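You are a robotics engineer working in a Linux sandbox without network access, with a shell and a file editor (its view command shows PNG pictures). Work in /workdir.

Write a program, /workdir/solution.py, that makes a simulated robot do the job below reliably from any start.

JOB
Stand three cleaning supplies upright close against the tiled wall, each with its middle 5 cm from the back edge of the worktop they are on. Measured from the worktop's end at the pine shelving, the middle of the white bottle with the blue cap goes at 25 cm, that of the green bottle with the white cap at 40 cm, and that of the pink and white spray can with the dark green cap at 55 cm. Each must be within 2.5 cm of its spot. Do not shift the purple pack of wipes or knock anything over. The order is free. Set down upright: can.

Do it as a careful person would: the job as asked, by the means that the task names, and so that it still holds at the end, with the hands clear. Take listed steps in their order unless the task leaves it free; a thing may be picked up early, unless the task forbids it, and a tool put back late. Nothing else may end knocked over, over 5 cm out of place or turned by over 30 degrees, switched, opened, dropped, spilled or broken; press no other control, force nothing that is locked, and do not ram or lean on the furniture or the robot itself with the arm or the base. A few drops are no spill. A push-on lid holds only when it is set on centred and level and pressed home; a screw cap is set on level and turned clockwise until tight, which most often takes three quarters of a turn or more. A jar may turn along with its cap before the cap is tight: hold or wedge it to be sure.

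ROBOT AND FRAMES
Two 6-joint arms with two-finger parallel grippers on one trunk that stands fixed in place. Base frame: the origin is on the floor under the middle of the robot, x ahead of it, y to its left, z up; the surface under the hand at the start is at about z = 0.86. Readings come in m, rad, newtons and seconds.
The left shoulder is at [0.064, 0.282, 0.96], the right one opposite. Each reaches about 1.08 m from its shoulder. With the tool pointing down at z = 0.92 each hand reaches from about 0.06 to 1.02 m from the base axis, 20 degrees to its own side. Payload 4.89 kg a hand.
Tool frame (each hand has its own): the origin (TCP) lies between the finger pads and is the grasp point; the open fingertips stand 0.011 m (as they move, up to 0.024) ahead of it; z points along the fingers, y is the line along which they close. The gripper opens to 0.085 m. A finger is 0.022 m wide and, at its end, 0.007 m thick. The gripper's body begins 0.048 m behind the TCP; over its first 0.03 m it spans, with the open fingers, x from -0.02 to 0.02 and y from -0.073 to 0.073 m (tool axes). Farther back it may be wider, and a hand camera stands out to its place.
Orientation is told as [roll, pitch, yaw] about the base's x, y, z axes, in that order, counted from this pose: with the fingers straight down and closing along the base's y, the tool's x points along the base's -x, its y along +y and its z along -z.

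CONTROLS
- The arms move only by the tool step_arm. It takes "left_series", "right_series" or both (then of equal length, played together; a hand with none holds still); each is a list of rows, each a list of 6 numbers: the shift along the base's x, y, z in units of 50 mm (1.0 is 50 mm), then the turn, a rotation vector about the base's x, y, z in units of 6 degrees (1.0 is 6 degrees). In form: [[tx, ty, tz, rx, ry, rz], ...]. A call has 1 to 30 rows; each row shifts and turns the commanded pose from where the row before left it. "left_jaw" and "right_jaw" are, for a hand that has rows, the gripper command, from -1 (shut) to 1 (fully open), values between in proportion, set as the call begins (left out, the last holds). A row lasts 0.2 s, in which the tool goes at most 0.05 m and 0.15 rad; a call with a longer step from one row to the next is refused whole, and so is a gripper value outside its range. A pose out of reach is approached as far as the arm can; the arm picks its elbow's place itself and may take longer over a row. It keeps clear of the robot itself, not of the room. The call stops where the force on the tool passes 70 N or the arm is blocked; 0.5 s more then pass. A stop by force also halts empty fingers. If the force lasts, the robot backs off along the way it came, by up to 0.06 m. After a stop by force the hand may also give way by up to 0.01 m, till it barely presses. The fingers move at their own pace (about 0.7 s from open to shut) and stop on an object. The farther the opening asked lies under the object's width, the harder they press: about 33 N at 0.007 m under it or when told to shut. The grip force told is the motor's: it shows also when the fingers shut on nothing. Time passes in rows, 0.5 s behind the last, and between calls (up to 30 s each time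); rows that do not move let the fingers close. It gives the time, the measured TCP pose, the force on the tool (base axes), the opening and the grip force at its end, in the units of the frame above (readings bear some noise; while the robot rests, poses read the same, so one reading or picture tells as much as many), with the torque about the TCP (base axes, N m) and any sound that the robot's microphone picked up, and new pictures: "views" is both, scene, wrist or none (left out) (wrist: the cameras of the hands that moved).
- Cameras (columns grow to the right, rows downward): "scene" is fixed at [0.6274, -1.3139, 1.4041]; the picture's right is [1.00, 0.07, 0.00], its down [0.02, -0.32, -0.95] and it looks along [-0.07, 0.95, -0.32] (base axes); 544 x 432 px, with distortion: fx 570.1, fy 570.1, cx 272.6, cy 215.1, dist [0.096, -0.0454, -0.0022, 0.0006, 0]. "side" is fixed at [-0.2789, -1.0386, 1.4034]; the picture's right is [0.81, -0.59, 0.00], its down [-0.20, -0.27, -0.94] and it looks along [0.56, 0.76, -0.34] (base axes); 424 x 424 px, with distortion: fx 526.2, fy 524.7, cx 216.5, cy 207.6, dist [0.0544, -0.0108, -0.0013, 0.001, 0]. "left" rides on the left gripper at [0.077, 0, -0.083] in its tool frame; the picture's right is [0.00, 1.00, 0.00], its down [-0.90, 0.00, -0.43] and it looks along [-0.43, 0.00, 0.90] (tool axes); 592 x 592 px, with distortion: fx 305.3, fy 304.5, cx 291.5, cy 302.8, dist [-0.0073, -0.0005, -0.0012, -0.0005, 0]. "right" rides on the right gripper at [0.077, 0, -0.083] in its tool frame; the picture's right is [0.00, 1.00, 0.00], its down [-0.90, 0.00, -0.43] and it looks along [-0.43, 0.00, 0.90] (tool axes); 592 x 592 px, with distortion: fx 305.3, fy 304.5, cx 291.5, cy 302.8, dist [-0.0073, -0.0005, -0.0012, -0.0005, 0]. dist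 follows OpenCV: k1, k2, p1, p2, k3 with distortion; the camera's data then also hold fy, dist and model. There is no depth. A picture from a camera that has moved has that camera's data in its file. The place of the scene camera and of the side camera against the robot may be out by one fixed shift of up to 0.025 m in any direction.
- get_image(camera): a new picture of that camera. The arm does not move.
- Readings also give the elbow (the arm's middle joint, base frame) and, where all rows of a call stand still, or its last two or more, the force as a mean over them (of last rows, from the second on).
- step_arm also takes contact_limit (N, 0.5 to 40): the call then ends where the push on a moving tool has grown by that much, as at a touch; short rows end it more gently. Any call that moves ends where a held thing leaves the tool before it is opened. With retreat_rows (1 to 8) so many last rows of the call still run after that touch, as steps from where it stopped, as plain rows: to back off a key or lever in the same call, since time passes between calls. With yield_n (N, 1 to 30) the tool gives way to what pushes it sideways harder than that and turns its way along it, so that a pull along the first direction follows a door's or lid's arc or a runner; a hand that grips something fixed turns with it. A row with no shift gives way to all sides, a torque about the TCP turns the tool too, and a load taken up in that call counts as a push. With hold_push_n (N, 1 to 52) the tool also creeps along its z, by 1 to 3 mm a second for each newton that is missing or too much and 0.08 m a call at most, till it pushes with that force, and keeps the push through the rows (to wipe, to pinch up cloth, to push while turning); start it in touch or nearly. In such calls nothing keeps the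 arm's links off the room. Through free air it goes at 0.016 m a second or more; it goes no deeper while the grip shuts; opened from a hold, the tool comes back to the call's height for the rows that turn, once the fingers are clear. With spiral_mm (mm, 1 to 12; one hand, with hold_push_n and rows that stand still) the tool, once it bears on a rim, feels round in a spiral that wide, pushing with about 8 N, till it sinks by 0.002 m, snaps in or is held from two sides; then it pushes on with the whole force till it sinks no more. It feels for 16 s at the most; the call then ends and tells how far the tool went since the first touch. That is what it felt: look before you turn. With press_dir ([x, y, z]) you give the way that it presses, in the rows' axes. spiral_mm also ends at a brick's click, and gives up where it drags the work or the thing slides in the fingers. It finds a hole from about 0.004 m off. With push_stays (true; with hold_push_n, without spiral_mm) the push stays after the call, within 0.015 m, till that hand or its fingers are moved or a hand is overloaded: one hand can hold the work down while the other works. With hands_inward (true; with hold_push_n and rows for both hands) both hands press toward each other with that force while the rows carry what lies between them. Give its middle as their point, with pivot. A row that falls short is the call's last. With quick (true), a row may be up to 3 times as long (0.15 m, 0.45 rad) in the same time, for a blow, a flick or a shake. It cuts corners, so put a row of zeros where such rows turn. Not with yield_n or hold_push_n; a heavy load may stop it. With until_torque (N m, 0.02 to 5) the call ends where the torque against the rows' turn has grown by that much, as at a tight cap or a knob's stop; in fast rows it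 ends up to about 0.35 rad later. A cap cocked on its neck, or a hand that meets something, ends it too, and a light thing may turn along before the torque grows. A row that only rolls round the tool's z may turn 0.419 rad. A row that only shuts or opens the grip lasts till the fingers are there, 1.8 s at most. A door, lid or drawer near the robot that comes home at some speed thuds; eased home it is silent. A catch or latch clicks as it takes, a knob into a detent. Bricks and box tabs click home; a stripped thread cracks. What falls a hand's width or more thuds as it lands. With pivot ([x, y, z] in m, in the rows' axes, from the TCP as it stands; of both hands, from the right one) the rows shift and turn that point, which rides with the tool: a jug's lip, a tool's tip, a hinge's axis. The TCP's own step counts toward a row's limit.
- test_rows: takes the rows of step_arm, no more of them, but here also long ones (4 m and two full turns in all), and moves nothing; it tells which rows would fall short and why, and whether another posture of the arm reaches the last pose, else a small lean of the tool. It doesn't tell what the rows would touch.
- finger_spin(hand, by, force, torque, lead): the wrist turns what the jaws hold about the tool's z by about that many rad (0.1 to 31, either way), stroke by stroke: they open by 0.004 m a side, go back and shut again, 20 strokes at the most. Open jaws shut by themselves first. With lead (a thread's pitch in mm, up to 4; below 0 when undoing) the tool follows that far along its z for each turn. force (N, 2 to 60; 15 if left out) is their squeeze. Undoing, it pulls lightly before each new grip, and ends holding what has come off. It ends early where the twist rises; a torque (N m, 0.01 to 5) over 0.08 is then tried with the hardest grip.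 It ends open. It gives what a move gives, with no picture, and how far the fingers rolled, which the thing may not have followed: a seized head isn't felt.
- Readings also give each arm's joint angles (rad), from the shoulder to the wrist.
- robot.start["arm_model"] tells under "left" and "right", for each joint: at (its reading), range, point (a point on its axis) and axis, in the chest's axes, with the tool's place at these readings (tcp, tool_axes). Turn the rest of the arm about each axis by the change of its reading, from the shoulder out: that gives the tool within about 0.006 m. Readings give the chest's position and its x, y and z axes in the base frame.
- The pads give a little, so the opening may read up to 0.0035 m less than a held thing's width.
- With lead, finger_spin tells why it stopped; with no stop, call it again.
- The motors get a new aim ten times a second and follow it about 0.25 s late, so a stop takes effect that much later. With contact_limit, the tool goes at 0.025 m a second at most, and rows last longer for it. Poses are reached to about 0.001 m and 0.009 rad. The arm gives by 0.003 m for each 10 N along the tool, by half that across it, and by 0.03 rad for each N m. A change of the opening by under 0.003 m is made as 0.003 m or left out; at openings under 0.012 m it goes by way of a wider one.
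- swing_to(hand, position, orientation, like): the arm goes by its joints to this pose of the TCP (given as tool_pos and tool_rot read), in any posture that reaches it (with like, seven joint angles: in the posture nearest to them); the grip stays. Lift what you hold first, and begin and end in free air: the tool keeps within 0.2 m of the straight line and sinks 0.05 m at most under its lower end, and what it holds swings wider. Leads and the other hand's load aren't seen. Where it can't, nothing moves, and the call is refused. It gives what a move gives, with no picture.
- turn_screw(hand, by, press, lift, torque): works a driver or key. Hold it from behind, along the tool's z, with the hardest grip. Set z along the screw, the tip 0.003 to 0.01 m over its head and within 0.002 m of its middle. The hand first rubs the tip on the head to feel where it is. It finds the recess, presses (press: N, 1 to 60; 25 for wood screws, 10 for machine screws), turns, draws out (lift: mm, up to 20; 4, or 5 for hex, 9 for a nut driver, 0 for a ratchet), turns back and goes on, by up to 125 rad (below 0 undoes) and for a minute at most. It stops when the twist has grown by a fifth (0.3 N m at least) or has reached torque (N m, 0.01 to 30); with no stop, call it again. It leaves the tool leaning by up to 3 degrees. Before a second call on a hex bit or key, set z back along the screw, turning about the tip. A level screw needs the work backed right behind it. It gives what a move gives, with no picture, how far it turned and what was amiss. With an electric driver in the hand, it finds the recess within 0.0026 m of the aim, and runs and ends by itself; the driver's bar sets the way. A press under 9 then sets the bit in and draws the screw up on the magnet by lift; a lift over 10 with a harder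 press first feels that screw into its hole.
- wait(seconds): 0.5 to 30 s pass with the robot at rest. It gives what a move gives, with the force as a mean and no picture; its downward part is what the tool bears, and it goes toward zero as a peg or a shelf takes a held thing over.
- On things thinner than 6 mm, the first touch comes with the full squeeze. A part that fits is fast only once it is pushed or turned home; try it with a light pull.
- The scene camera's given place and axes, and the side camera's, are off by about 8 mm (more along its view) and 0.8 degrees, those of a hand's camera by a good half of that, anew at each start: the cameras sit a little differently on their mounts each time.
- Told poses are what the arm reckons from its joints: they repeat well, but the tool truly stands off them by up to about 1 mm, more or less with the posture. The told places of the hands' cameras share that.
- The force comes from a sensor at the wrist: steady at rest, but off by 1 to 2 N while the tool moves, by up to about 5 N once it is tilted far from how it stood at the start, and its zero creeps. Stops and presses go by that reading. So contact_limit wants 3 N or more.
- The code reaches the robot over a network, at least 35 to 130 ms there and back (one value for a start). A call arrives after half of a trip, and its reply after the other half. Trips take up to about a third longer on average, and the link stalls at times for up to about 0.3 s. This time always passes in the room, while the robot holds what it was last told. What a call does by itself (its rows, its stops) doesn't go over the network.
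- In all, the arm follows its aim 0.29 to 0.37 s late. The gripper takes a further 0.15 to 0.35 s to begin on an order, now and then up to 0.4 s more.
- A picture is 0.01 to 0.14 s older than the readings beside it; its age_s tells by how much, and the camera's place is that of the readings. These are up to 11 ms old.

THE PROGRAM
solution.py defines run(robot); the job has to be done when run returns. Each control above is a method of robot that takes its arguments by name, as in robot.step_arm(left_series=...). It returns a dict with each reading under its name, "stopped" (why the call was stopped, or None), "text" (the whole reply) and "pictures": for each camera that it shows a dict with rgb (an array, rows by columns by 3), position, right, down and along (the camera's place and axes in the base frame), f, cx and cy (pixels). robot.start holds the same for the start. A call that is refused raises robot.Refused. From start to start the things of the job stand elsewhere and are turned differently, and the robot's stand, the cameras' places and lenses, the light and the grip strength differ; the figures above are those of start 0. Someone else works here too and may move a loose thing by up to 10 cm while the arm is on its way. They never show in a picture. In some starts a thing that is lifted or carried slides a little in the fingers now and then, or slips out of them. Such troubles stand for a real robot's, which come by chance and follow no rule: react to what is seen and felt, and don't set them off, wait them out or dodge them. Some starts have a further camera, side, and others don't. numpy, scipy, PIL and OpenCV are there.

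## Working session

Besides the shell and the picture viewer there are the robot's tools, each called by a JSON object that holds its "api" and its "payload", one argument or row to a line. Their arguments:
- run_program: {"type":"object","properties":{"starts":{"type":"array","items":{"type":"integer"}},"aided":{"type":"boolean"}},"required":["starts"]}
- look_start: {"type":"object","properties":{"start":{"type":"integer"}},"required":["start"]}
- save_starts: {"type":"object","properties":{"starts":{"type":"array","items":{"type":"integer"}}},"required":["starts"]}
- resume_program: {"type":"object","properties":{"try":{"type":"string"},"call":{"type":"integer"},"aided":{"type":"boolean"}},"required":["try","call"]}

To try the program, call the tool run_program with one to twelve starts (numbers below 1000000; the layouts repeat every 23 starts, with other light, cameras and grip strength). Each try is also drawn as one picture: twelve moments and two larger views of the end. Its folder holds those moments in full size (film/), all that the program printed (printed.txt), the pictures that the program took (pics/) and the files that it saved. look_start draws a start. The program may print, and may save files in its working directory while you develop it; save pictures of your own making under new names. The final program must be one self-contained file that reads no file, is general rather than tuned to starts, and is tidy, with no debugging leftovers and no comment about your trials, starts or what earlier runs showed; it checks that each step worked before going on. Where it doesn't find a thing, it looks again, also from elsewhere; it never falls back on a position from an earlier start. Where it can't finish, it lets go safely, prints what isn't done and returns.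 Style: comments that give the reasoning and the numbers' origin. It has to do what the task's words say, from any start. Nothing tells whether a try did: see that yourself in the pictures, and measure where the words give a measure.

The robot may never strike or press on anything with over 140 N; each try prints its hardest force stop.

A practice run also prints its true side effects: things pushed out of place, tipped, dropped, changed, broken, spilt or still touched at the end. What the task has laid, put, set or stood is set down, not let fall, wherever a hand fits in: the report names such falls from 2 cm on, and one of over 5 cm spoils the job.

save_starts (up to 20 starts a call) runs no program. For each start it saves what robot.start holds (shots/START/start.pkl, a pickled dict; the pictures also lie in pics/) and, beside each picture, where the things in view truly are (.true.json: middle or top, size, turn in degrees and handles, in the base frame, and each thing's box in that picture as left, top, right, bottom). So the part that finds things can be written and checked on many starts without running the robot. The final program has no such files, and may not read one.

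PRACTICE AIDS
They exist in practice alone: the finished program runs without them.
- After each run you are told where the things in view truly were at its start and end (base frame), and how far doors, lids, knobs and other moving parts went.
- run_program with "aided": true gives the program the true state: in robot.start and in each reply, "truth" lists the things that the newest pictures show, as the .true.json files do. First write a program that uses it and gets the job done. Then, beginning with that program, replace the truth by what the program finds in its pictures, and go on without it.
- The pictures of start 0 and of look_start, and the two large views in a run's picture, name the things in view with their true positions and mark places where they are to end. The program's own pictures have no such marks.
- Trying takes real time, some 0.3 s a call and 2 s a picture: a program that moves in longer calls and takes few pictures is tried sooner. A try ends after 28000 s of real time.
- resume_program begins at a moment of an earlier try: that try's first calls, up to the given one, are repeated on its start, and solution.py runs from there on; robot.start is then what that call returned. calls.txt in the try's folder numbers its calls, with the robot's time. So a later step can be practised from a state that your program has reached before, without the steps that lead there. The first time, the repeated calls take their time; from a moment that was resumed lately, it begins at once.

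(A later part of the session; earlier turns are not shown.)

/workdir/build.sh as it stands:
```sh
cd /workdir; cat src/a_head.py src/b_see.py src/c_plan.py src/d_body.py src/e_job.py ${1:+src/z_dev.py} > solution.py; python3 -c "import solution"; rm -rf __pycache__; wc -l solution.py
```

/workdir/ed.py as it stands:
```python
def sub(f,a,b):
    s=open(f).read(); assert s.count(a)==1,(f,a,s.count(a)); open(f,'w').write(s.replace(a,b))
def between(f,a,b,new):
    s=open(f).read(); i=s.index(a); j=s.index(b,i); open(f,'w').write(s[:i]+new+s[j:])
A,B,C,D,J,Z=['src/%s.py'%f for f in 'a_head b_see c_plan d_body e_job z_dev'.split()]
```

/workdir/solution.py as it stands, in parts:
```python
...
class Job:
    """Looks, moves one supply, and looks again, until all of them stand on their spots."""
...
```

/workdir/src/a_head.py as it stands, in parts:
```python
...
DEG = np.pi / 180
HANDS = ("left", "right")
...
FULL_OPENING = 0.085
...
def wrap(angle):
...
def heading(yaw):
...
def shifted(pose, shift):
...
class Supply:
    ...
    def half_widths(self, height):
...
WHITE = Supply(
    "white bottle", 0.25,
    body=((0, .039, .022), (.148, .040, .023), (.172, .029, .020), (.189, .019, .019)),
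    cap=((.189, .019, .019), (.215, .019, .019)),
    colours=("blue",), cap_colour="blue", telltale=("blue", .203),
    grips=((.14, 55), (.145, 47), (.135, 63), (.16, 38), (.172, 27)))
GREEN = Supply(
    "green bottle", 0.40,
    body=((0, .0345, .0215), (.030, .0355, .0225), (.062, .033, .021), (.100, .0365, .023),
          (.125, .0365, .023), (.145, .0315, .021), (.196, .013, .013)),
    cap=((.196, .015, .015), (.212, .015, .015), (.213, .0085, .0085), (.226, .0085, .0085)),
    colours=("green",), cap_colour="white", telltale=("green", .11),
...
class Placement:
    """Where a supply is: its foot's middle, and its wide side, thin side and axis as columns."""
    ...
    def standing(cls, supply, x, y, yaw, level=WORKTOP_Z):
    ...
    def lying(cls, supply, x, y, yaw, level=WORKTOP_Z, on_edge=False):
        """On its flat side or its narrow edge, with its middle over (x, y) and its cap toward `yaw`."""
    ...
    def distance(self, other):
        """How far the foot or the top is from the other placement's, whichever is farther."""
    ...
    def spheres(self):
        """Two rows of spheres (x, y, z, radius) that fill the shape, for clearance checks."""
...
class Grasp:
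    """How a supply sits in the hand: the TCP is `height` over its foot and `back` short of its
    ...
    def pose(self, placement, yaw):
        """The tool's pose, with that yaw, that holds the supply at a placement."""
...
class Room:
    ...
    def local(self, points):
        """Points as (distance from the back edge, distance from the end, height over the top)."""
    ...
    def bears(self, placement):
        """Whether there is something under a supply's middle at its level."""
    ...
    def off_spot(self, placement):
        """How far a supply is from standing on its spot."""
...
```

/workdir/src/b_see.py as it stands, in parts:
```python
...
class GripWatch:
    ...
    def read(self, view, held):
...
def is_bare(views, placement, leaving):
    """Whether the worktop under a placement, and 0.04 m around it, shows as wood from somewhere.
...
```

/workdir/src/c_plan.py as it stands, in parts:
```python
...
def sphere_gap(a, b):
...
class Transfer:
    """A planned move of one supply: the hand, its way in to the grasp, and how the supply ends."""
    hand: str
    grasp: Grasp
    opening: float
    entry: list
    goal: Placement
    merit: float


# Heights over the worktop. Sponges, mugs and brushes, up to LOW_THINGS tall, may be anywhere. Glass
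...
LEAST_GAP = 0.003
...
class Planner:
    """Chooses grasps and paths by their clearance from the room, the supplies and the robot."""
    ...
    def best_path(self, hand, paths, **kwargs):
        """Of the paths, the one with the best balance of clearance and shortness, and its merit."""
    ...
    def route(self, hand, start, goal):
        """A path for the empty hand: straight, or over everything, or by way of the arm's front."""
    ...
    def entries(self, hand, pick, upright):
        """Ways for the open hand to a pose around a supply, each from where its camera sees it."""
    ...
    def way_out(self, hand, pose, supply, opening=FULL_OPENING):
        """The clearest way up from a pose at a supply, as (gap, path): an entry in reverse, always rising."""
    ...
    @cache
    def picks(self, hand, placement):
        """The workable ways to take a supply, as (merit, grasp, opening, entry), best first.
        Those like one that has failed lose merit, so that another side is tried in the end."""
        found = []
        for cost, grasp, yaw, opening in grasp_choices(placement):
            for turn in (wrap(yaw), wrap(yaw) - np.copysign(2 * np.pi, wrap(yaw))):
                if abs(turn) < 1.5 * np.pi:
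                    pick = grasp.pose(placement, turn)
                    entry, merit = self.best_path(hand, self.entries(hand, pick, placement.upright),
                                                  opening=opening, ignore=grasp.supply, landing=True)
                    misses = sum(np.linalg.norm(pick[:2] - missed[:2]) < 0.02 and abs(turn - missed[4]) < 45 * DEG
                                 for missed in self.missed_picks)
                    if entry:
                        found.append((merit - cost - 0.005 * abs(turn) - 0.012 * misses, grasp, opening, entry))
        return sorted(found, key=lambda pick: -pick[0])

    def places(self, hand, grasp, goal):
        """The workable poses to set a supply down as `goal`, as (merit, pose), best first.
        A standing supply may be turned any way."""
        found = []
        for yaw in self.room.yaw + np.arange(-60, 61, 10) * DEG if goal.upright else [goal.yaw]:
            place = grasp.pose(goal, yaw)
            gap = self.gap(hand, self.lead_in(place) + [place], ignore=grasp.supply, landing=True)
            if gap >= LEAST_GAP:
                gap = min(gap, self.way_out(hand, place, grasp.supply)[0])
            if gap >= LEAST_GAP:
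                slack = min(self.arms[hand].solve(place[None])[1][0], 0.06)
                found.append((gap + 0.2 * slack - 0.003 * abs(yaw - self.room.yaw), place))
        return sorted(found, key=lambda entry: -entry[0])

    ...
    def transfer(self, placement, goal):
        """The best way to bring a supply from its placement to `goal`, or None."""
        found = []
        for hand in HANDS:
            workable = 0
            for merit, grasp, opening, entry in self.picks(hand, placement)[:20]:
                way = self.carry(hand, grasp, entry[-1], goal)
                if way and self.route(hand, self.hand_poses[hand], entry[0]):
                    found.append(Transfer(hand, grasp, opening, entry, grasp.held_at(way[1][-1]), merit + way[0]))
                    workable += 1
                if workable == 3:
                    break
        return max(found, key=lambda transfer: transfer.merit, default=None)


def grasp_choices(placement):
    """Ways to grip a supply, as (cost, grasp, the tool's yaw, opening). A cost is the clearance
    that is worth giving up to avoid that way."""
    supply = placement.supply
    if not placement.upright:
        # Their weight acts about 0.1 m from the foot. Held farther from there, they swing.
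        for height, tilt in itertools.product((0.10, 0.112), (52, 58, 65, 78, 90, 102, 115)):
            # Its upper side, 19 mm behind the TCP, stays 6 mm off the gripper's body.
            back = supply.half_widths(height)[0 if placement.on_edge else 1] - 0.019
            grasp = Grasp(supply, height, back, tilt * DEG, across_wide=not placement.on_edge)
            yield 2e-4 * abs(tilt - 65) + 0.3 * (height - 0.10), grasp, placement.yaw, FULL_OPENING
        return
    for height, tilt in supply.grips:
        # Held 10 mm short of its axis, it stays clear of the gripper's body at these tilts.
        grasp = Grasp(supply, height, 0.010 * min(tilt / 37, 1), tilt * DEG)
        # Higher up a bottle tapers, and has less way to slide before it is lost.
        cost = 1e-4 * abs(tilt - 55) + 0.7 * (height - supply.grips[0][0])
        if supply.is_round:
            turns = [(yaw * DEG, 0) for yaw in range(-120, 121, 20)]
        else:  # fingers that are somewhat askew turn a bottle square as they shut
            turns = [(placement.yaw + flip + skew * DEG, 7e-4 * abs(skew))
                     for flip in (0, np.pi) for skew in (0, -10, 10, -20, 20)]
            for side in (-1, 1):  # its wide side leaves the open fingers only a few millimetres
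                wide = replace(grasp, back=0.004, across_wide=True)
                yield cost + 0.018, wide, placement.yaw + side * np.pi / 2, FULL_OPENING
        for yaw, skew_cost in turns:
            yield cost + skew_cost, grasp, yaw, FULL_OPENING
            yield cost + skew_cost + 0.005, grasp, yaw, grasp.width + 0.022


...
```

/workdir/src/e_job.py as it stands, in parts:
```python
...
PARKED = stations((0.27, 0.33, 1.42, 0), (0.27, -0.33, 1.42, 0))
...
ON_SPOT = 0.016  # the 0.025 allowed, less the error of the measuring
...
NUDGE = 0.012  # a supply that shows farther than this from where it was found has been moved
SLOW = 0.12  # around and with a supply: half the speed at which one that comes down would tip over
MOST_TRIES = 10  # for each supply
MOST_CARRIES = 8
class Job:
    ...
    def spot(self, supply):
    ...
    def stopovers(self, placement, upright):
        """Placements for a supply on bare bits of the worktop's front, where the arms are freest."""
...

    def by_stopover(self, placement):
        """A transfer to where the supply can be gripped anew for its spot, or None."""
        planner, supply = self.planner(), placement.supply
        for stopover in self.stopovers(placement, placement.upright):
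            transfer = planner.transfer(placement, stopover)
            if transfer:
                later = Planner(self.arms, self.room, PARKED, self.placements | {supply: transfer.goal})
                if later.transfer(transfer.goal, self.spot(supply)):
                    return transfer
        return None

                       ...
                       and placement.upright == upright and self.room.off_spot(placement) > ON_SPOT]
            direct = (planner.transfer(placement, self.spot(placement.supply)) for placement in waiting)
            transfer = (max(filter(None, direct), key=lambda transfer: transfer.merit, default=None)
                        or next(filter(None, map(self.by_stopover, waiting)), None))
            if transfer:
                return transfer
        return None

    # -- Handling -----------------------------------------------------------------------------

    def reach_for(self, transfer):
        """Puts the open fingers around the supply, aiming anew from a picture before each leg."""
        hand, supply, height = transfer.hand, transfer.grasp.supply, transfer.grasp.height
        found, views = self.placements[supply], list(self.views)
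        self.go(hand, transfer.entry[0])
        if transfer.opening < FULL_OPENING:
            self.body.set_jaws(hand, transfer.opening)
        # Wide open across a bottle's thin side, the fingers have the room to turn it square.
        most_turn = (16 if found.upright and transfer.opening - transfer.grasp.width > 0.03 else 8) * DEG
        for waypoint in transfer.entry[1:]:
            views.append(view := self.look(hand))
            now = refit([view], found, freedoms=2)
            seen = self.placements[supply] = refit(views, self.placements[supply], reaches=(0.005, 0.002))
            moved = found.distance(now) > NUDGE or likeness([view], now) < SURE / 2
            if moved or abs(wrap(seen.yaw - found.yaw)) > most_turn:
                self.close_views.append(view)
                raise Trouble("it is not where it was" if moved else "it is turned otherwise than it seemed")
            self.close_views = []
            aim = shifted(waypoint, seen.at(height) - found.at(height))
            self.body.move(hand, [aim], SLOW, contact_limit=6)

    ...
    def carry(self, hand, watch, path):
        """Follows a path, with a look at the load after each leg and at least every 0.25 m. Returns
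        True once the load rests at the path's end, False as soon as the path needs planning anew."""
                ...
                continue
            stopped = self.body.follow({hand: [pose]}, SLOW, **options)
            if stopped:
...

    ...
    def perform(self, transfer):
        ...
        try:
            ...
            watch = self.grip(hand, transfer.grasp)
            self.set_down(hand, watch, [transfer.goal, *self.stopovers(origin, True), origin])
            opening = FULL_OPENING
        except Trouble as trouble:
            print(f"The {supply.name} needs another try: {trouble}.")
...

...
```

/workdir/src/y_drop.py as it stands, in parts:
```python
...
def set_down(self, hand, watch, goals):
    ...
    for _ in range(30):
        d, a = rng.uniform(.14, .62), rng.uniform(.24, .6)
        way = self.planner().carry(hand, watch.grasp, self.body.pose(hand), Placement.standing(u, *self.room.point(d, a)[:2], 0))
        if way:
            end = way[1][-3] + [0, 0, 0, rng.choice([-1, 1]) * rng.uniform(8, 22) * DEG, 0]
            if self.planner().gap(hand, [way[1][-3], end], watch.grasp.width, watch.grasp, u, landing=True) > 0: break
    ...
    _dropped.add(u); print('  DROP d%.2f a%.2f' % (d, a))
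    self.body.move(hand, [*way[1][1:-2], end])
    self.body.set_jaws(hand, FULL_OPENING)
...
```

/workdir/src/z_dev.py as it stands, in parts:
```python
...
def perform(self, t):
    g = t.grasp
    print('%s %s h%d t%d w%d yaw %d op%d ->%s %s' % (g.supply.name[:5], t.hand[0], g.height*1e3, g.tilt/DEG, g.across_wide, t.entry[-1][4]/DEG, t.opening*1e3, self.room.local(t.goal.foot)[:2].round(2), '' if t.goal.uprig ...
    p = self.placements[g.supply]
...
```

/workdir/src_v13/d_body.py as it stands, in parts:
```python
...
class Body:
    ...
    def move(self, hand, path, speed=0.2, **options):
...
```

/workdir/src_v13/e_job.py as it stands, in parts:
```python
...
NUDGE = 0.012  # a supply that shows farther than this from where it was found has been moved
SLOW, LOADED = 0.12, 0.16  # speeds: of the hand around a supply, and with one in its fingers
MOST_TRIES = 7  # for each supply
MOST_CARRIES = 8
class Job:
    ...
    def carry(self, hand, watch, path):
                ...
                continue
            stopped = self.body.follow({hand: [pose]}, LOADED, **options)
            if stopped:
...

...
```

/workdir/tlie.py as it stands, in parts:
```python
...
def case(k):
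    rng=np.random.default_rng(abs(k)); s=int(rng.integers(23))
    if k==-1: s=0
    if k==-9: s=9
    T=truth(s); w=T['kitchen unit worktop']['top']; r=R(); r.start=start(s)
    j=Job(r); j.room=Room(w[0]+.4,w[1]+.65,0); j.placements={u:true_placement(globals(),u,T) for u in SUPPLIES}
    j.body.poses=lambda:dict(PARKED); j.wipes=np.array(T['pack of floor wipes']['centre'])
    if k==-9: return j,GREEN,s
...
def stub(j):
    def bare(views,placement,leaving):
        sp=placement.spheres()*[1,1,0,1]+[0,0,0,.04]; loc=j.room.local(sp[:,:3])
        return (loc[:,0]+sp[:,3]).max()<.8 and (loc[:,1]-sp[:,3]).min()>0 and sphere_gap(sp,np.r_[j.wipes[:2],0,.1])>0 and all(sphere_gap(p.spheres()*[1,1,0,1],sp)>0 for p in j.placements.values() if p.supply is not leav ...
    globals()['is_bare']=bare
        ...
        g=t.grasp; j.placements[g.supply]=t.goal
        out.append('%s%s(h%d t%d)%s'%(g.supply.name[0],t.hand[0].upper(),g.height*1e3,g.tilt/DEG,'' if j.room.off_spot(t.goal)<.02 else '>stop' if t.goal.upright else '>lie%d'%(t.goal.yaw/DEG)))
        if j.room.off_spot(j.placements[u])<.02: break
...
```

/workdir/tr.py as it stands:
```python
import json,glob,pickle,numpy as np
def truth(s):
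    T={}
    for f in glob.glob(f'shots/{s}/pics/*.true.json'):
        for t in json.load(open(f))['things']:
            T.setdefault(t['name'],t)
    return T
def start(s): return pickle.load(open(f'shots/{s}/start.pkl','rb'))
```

View /workdir/pics/a.png

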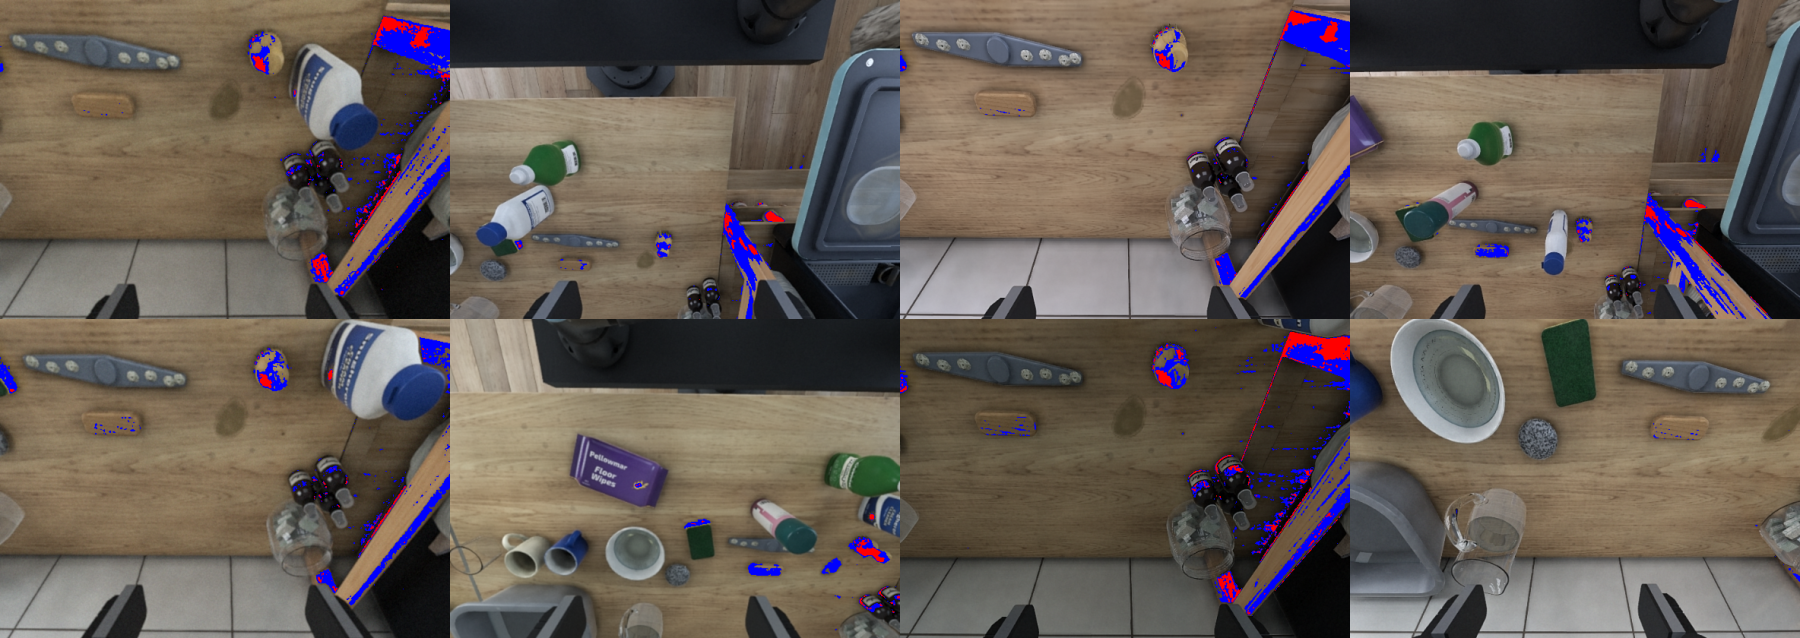

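```bash
cd /workdir && python3 - <<'E'
from ed import *
sub(C,"    goal: Placement\n    merit: float\n","    goal: Placement\n    merit: float\n    dragged: bool = False\n")
between(C,"    @cache\n    def picks","    def places(self",'''    @cache
    def picks(self, hand, placement, choices):
        """The workable ones of the ways that `choices` gives to take a supply, as (merit, grasp, opening,
        entry), best first. Those like one that has failed lose merit, and drop out at the third miss."""
        found = []
        for cost, grasp, yaw, opening in choices(placement):
            for turn in (wrap(yaw), wrap(yaw) - np.copysign(2 * np.pi, wrap(yaw))):
                pick = grasp.pose(placement, turn)
                misses = sum(np.linalg.norm(pick[:2] - missed[:2]) < 0.02 and abs(turn - missed[4]) < 45 * DEG
                             for missed in self.missed_picks)
                if abs(turn) < 1.5 * np.pi and misses < 3:
                    entry, merit = self.best_path(hand, self.entries(hand, pick, placement.upright),
                                                  opening=opening, ignore=grasp.supply, landing=True)
                    if entry:
                        found.append((merit - cost - 0.005 * abs(turn) - 0.012 * misses, grasp, opening, entry))
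        return sorted(found, key=lambda pick: -pick[0])

''')
sub(C,"self.picks(hand, placement)[:20]","self.picks(hand, placement, grasp_choices)[:20]")
between(C,"\n\ndef grasp_choices","    for height, tilt in supply.grips:",'''
    def drag(self, placement, goal):
        """The best way to slide a lying supply straight over the worktop to `goal`, or None."""
        found, shift = [], goal.foot - placement.foot
        for hand in HANDS:
            for merit, grasp, opening, entry in self.picks(hand, placement, drag_choices)[:6]:
                # At first it may lean on another supply, so the first quarter of the way isn't checked.
                path = [shifted(entry[-1], share * shift) for share in (0.25, 1)]
                gap = min(self.gap(hand, path, opening, grasp, grasp.supply, landing=True),
                          self.way_out(hand, path[-1], grasp.supply, opening)[0])
                if gap >= LEAST_GAP and self.route(hand, self.hand_poses[hand], entry[0]):
                    found.append(Transfer(hand, grasp, opening, entry, goal, merit + gap, dragged=True))
        return max(found, key=lambda transfer: transfer.merit, default=None)


def drag_choices(placement):
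    """As grasp_choices, for a lying supply that isn't lifted: so any part of it will do, from either end."""
    for height, tilt, way in itertools.product((0.025, 0.07, 0.12, 0.20), (65, 90, 115), (1, -1)):
        grasp = Grasp(placement.supply, height, way * 0.011, way * tilt * DEG, across_wide=not placement.on_edge)
        yield 1e-4 * abs(tilt - 90), grasp, placement.yaw + (way < 0) * np.pi, min(grasp.width + 0.025, FULL_OPENING)


def grasp_choices(placement):
    """Ways to grip a supply, as (cost, grasp, the tool's yaw, opening). A cost is the clearance
    that is worth giving up to avoid that way."""
    supply = placement.supply
    if not placement.upright:
        # Their weight acts about 0.1 m from the foot. Held farther from there, they swing.
        for height, tilt in itertools.product((0.10, 0.112), np.array([52, 58, 65, 78, 90, 102, 115]) * DEG):
            # Gripped as deep as leaves 6 mm between its upper side and the gripper's body.
            depth = 0.048 * np.sin(tilt) - 0.02 * abs(np.cos(tilt)) - 0.006
            back = max(supply.half_widths(height)[0 if placement.on_edge else 1] - depth, 0.004)
            grasp = Grasp(supply, height, back, tilt, across_wide=not placement.on_edge)
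            yield 0.012 * abs(tilt - 65 * DEG) + 0.3 * (height - 0.10), grasp, placement.yaw, FULL_OPENING
        return
''')
sub(J,"SLOW = 0.12  # around and with a supply: half the speed at which one that comes down would tip over\n","SLOW, LOADED = 0.12, 0.16  # speeds: of the hand around a supply, and with one in its fingers\n")
sub(J,"{hand: [pose]}, SLOW, **options","{hand: [pose]}, LOADED, **options")
between(J,"    def by_stopover(self","    # -- Handling",'''    def foresight(self, placement):
        """A planner for the time when a supply has been brought to a placement."""
        return Planner(self.arms, self.room, PARKED, self.placements | {placement.supply: placement})

    def by_stopover(self, placement):
        """A transfer to where the supply can be gripped anew for its spot, or None."""
        planner = self.planner()
        for stopover in self.stopovers(placement, placement.upright):
            transfer = planner.transfer(placement, stopover)
            if transfer and self.foresight(transfer.goal).transfer(transfer.goal, self.spot(placement.supply)):
                return transfer
        return None

    def by_dragging(self, placement):
        """A transfer that slides a hemmed-in lying supply to where its middle can be gripped, or None."""
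        planner = self.planner()
        for length in () if placement.upright else (0.06, 0.10, 0.15):
            found = []
            for turn in np.arange(0, 360, 30) * DEG:
                goal = replace(placement, foot=placement.foot + length * heading(placement.yaw + turn))
                if self.room.bears(goal) and is_bare(self.views, goal, placement):
                    later = self.foresight(goal)
                    picks = [pick for hand in HANDS for pick in later.picks(hand, goal, grasp_choices)]
                    if picks and (transfer := planner.drag(placement, goal)):
                        found.append((transfer.merit + max(pick[0] for pick in picks), transfer))
            if found:
                return max(found, key=lambda entry: entry[0])[1]
        return None

    def next_transfer(self):
        """Lying supplies go first, since the hand needs the most room for them; then the easiest."""
        planner = self.planner()
        for upright in (False, True):
            waiting = [placement for supply, placement in self.placements.items() if self.tries[supply] < MOST_TRIES
                       and placement.upright == upright and self.room.off_spot(placement) > ON_SPOT]
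            direct = (planner.transfer(placement, self.spot(placement.supply)) for placement in waiting)
            indirect = (way(placement) for way in (self.by_stopover, self.by_dragging) for placement in waiting)
            transfer = (max(filter(None, direct), key=lambda transfer: transfer.merit, default=None)
                        or next(filter(None, indirect), None))
            if transfer:
                return transfer
        return None

''')
sub(J,'''            self.set_down(hand, watch, [transfer.goal, *self.stopovers(origin, True), origin])
            opening = FULL_OPENING
''','''            if transfer.dragged:  # the heaviest of them weighs 7.6 N, and takes less than that to slide
                end = shifted(self.body.pose(hand), (transfer.goal.foot - origin.foot) * (1, 1, 0))
                self.body.move(hand, [end], SLOW, contact_limit=12)
            else:
                self.set_down(hand, watch, [transfer.goal, *self.stopovers(origin, True), origin])
                opening = FULL_OPENING
''')
sub(J,'''        for waypoint in transfer.entry[1:]:''','''        # One picture tells less well where a lying supply is, and a finger that meets it does no harm.
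        most_shift = NUDGE if found.upright else 2 * NUDGE
        for waypoint in transfer.entry[1:]:''')
sub(J,"moved = found.distance(now) > NUDGE or","moved = found.distance(now) > most_shift or")
sub(Z,"'' if t.goal.upright else 'lying'))","'' if t.goal.upright else 'DRAG' if t.dragged else 'lying'))")
s=open('tlie.py').read()
s=s.replace("    if k==-9: s=9\n","    if k==-9: s=9\n    if k==-116: s=1\n    if k==-119: s=4\n")
s=s.replace("    if k==-1:\n","    if k==-116:\n        j.placements[GREEN]=Placement.lying(GREEN,.774,.19,-14*DEG); return j,GREEN,s\n    if k==-119:\n        j.placements[GREEN]=Placement.standing(GREEN,1.003,-.054,-77*DEG); j.placements[WHITE]=Placement.lying(WHITE,.917,-.074,-42*DEG); return j,WHITE,s\n    if k==-1:\n")
s=s.replace("else '>lie%d'%(t.goal.yaw/DEG)","else '>DRAG(%.2f %.2f)'%tuple(j.room.local(t.goal.middle)[:2]) if t.dragged else '>lie%d'%(t.goal.yaw/DEG)")
s=s.replace("(loc[:,1]-sp[:,3]).min()>0 and","(loc[:,1]-sp[:,3]).min()>0 and (loc[:,0]-sp[:,3]).min()>min(0,j.room.local(leaving.spheres()[:,:3])[:,0].min()-.045) and").replace("all(sphere_gap(p.spheres()*[1,1,0,1],sp)>0 for","all(sphere_gap(p.spheres()*[1,1,0,1],sp)>-.02 for")
open('tlie.py','w').write(s)
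E
sh build.sh dev; python3 tlie.py k -116 -119 4 7 8 28
```

```text
1409 solution.py
FAIL -116 L1 bk0.99 green d0.22 a0.21 y-14 others []: sL(h135 t56) wR(h140 t55) 8s
ok   -119 L4 bk1.04 white d0.12 a0.42 y-42 others ['g']: wR(h25 t115)>DRAG(0.18 0.44) wR(h100 t102)>lie90 wR(h100 t52) 3s
FAIL 4 L16 bk1.04 spray d0.18 a0.64 y15 others []: gL(h120 t55) wL(h145 t47) 6s
FAIL 7 L21 bk0.99 green d0.26 a0.64 y-178 others ['s']: wR(h140 t55) 6s
ok   8 L16 bk1.04 white d0.31 a0.18 y-7 others ['g']: wL(h25 t115)>DRAG(0.35 0.23) wL(h100 t52) 2s
FAIL 28 L15 bk0.99 spray d0.10 a0.32 y135 others []: wR(h140 t55) gL(h125 t47) 7s
```

```bash
cd /workdir && cat > tdrag.py <<'E'
import sys,collections
from tlie import *
import tlie
for k in map(int,sys.argv[1:]):
    j,u,s=case(k); stub(j); p=j.placements[u]; P=j.planner(); print('case',k,{v.name[0]:j.room.local(q.middle)[:2].round(2).tolist() for v,q in j.placements.items()})
    for hand in HANDS:
        C=collections.Counter(); best={}
        for cost,g,yaw,op in drag_choices(p):
            for turn in (wrap(yaw), wrap(yaw) - np.copysign(2 * np.pi, wrap(yaw))):
                if abs(turn)>1.5*np.pi: continue
                for e in P.entries(hand,g.pose(p,turn),False):
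                    gap=P.gap(hand,e,op,ignore=u,landing=True); why='ok' if gap>=LEAST_GAP else 'reach' if isinstance(P.last,tuple) else 'g%d'%np.argmin(P.last)
                    key=(g.height,int(g.tilt/DEG)); 
                    if key not in best or gap>best[key][0]: best[key]=(round(float(gap),3),why)
        print(' ',hand,' '.join('%d/%d:%s%s'%(h*1e3,t,w,'' if w=='reach' else '(%d)'%(g*1e3)) for (h,t),(g,w) in best.items()))
E
python3 tdrag.py -116 4 7 28
```

```text
case -116 {'w': [0.42, 0.1], 'g': [0.22, 0.21], 's': [0.57, 0.66]}
  left 25/65:g12(-14) 25/-65:reach 25/90:g10(-21) 25/-90:reach 25/115:g10(-43) 25/-115:reach 70/65:g10(-3) 70/-65:reach 70/90:g10(-11) 70/-90:reach 70/115:g4(-42) 70/-115:reach 120/65:g10(-17) 120/-65:reach 120/90:g10(-7) 120/-90:reach 120/115:g4(-36) 120/-115:reach 200/65:reach 200/-65:reach 200/90:g10(-2) 200/-90:reach 200/115:g12(-26) 200/-115:reach
  right 25/65:reach 25/-65:reach 25/90:reach 25/-90:reach 25/115:g12(-28) 25/-115:g12(-28) 70/65:reach 70/-65:reach 70/90:reach 70/-90:reach 70/115:g12(-17) 70/-115:g12(-17) 120/65:reach 120/-65:reach 120/90:reach 120/-90:reach 120/115:reach 120/-115:reach 200/65:reach 200/-65:reach 200/90:reach 200/-90:reach 200/115:reach 200/-115:reach
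case 4 {'w': [0.54, 0.3], 'g': [0.75, 0.47], 's': [0.18, 0.64]}
  left 25/65:reach 25/-65:reach 25/90:reach 25/-90:reach 25/115:reach 25/-115:reach 70/65:reach 70/-65:reach 70/90:reach 70/-90:reach 70/115:reach 70/-115:reach 120/65:reach 120/-65:reach 120/90:reach 120/-90:reach 120/115:reach 120/-115:reach 200/65:reach 200/-65:reach 200/90:reach 200/-90:reach 200/115:reach 200/-115:reach
  right 25/65:reach 25/-65:reach 25/90:g13(-36) 25/-90:reach 25/115:g13(-44) 25/-115:reach 70/65:reach 70/-65:reach 70/90:g13(-24) 70/-90:reach 70/115:g13(-32) 70/-115:reach 120/65:reach 120/-65:reach 120/90:g13(-10) 120/-90:reach 120/115:g13(-53) 120/-115:reach 200/65:reach 200/-65:reach 200/90:reach 200/-90:reach 200/115:g13(-60) 200/-115:reach
case 7 {'w': [0.57, 0.32], 'g': [0.27, 0.64], 's': [0.05, 0.55]}
  left 25/65:reach 25/-65:reach 25/90:reach 25/-90:reach 25/115:reach 25/-115:reach 70/65:reach 70/-65:reach 70/90:reach 70/-90:reach 70/115:reach 70/-115:reach 120/65:reach 120/-65:reach 120/90:reach 120/-90:reach 120/115:reach 120/-115:reach 200/65:ok(4) 200/-65:g7(-4) 200/90:reach 200/-90:reach 200/115:reach 200/-115:reach
  right 25/65:reach 25/-65:g13(-24) 25/90:reach 25/-90:g13(-14) 25/115:reach 25/-115:g13(-15) 70/65:reach 70/-65:g13(-17) 70/90:reach 70/-90:g13(-16) 70/115:reach 70/-115:g13(-15) 120/65:reach 120/-65:g13(-19) 120/90:reach 120/-90:g13(-18) 120/115:reach 120/-115:g13(-17) 200/65:reach 200/-65:g7(-4) 200/90:reach 200/-90:g13(-12) 200/115:reach 200/-115:g13(-12)
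case 28 {'w': [0.58, 0.23], 'g': [0.72, 0.46], 's': [0.09, 0.32]}
  left 25/65:reach 25/-65:reach 25/90:reach 25/-90:reach 25/115:reach 25/-115:reach 70/65:g12(-16) 70/-65:g12(-16) 70/90:reach 70/-90:reach 70/115:reach 70/-115:reach 120/65:g12(-16) 120/-65:g12(-16) 120/90:reach 120/-90:reach 120/115:reach 120/-115:reach 200/65:g10(-41) 200/-65:g10(-41) 200/90:g10(-8) 200/-90:g10(-8) 200/115:reach 200/-115:reach
  right 25/65:reach 25/-65:reach 25/90:reach 25/-90:reach 25/115:reach 25/-115:reach 70/65:reach 70/-65:reach 70/90:reach 70/-90:reach 70/115:reach 70/-115:reach 120/65:reach 120/-65:reach 120/90:reach 120/-90:reach 120/115:reach 120/-115:reach 200/65:reach 200/-65:reach 200/90:reach 200/-90:reach 200/115:reach 200/-115:reach
```

```bash
cd /workdir && python3 - <<'E'
from ed import *
sub(C,"itertools.product((0.025, 0.07, 0.12, 0.20), (65, 90, 115), (1, -1))","itertools.product((0.025, 0.06, 0.095, 0.13, 0.20), range(60, 121, 10), (1, -1))")
E
sh build.sh dev; python3 tlie.py k -116 -119 7 8 28 & python3 tlie.py 60 110 | grep -E "FAIL|DRAG"; wait
```

```text
1409 solution.py
FAIL -116 L1 bk0.99 green d0.22 a0.21 y-14 others []: sL(h135 t56) wR(h140 t55) 8s
ok   -119 L4 bk1.04 white d0.12 a0.42 y-42 others ['g']: wL(h25 t100)>DRAG(0.18 0.44) wR(h100 t102)>lie90 wR(h100 t52) 4s
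FAIL 7 L21 bk0.99 green d0.26 a0.64 y-178 others ['s']: wR(h140 t55) 7s
ok   8 L16 bk1.04 white d0.31 a0.18 y-7 others ['g']: wL(h25 t119)>DRAG(0.35 0.23) wL(h100 t52) 2s
FAIL 28 L15 bk0.99 spray d0.10 a0.32 y135 others []: wR(h140 t55) gL(h125 t47) 8s
ok   107 L2 bk0.99 green d0.40 a0.16 y-30 others ['w']: gR(h25 t90)>DRAG(0.45 0.14) gR(h112 t58) 5s
```

```bash
cd /workdir && python3 - <<'E'
from ed import *
Y='src/y_drop.py'
sub(Y,"d, a = rng.uniform(.14, .62), rng.uniform(.24, .6)","d, a = rng.uniform(.12, .24), rng.uniform(.28, .52)")
sub(Y,"end = way[1][-3] + [0, 0, 0, rng.choice([-1, 1]) * rng.uniform(8, 22) * DEG, 0]","end = way[1][-3] + [0, 0, -.05, rng.choice([-1, 1]) * rng.uniform(24, 32) * DEG, 0]")
sub(Y,"self.body.move(hand, [*way[1][1:-2], end])","self.body.move(hand, [*way[1][1:-2], end])")
open(Y,'a').write('''_next, _dragged = Job.next_transfer, set()
def next_transfer(self):
    for u, p in self.placements.items():
        if not p.upright and u not in _dragged:
            _dragged.add(u)
            if t := self.by_dragging(p): return t
    return _next(self)
Job.next_transfer = next_transfer
''')
E
sh build.sh dev; cat src/y_drop.py >> solution.py; python3 -c "import solution"; rm -rf __pycache__
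```

```text
1409 solution.py
```

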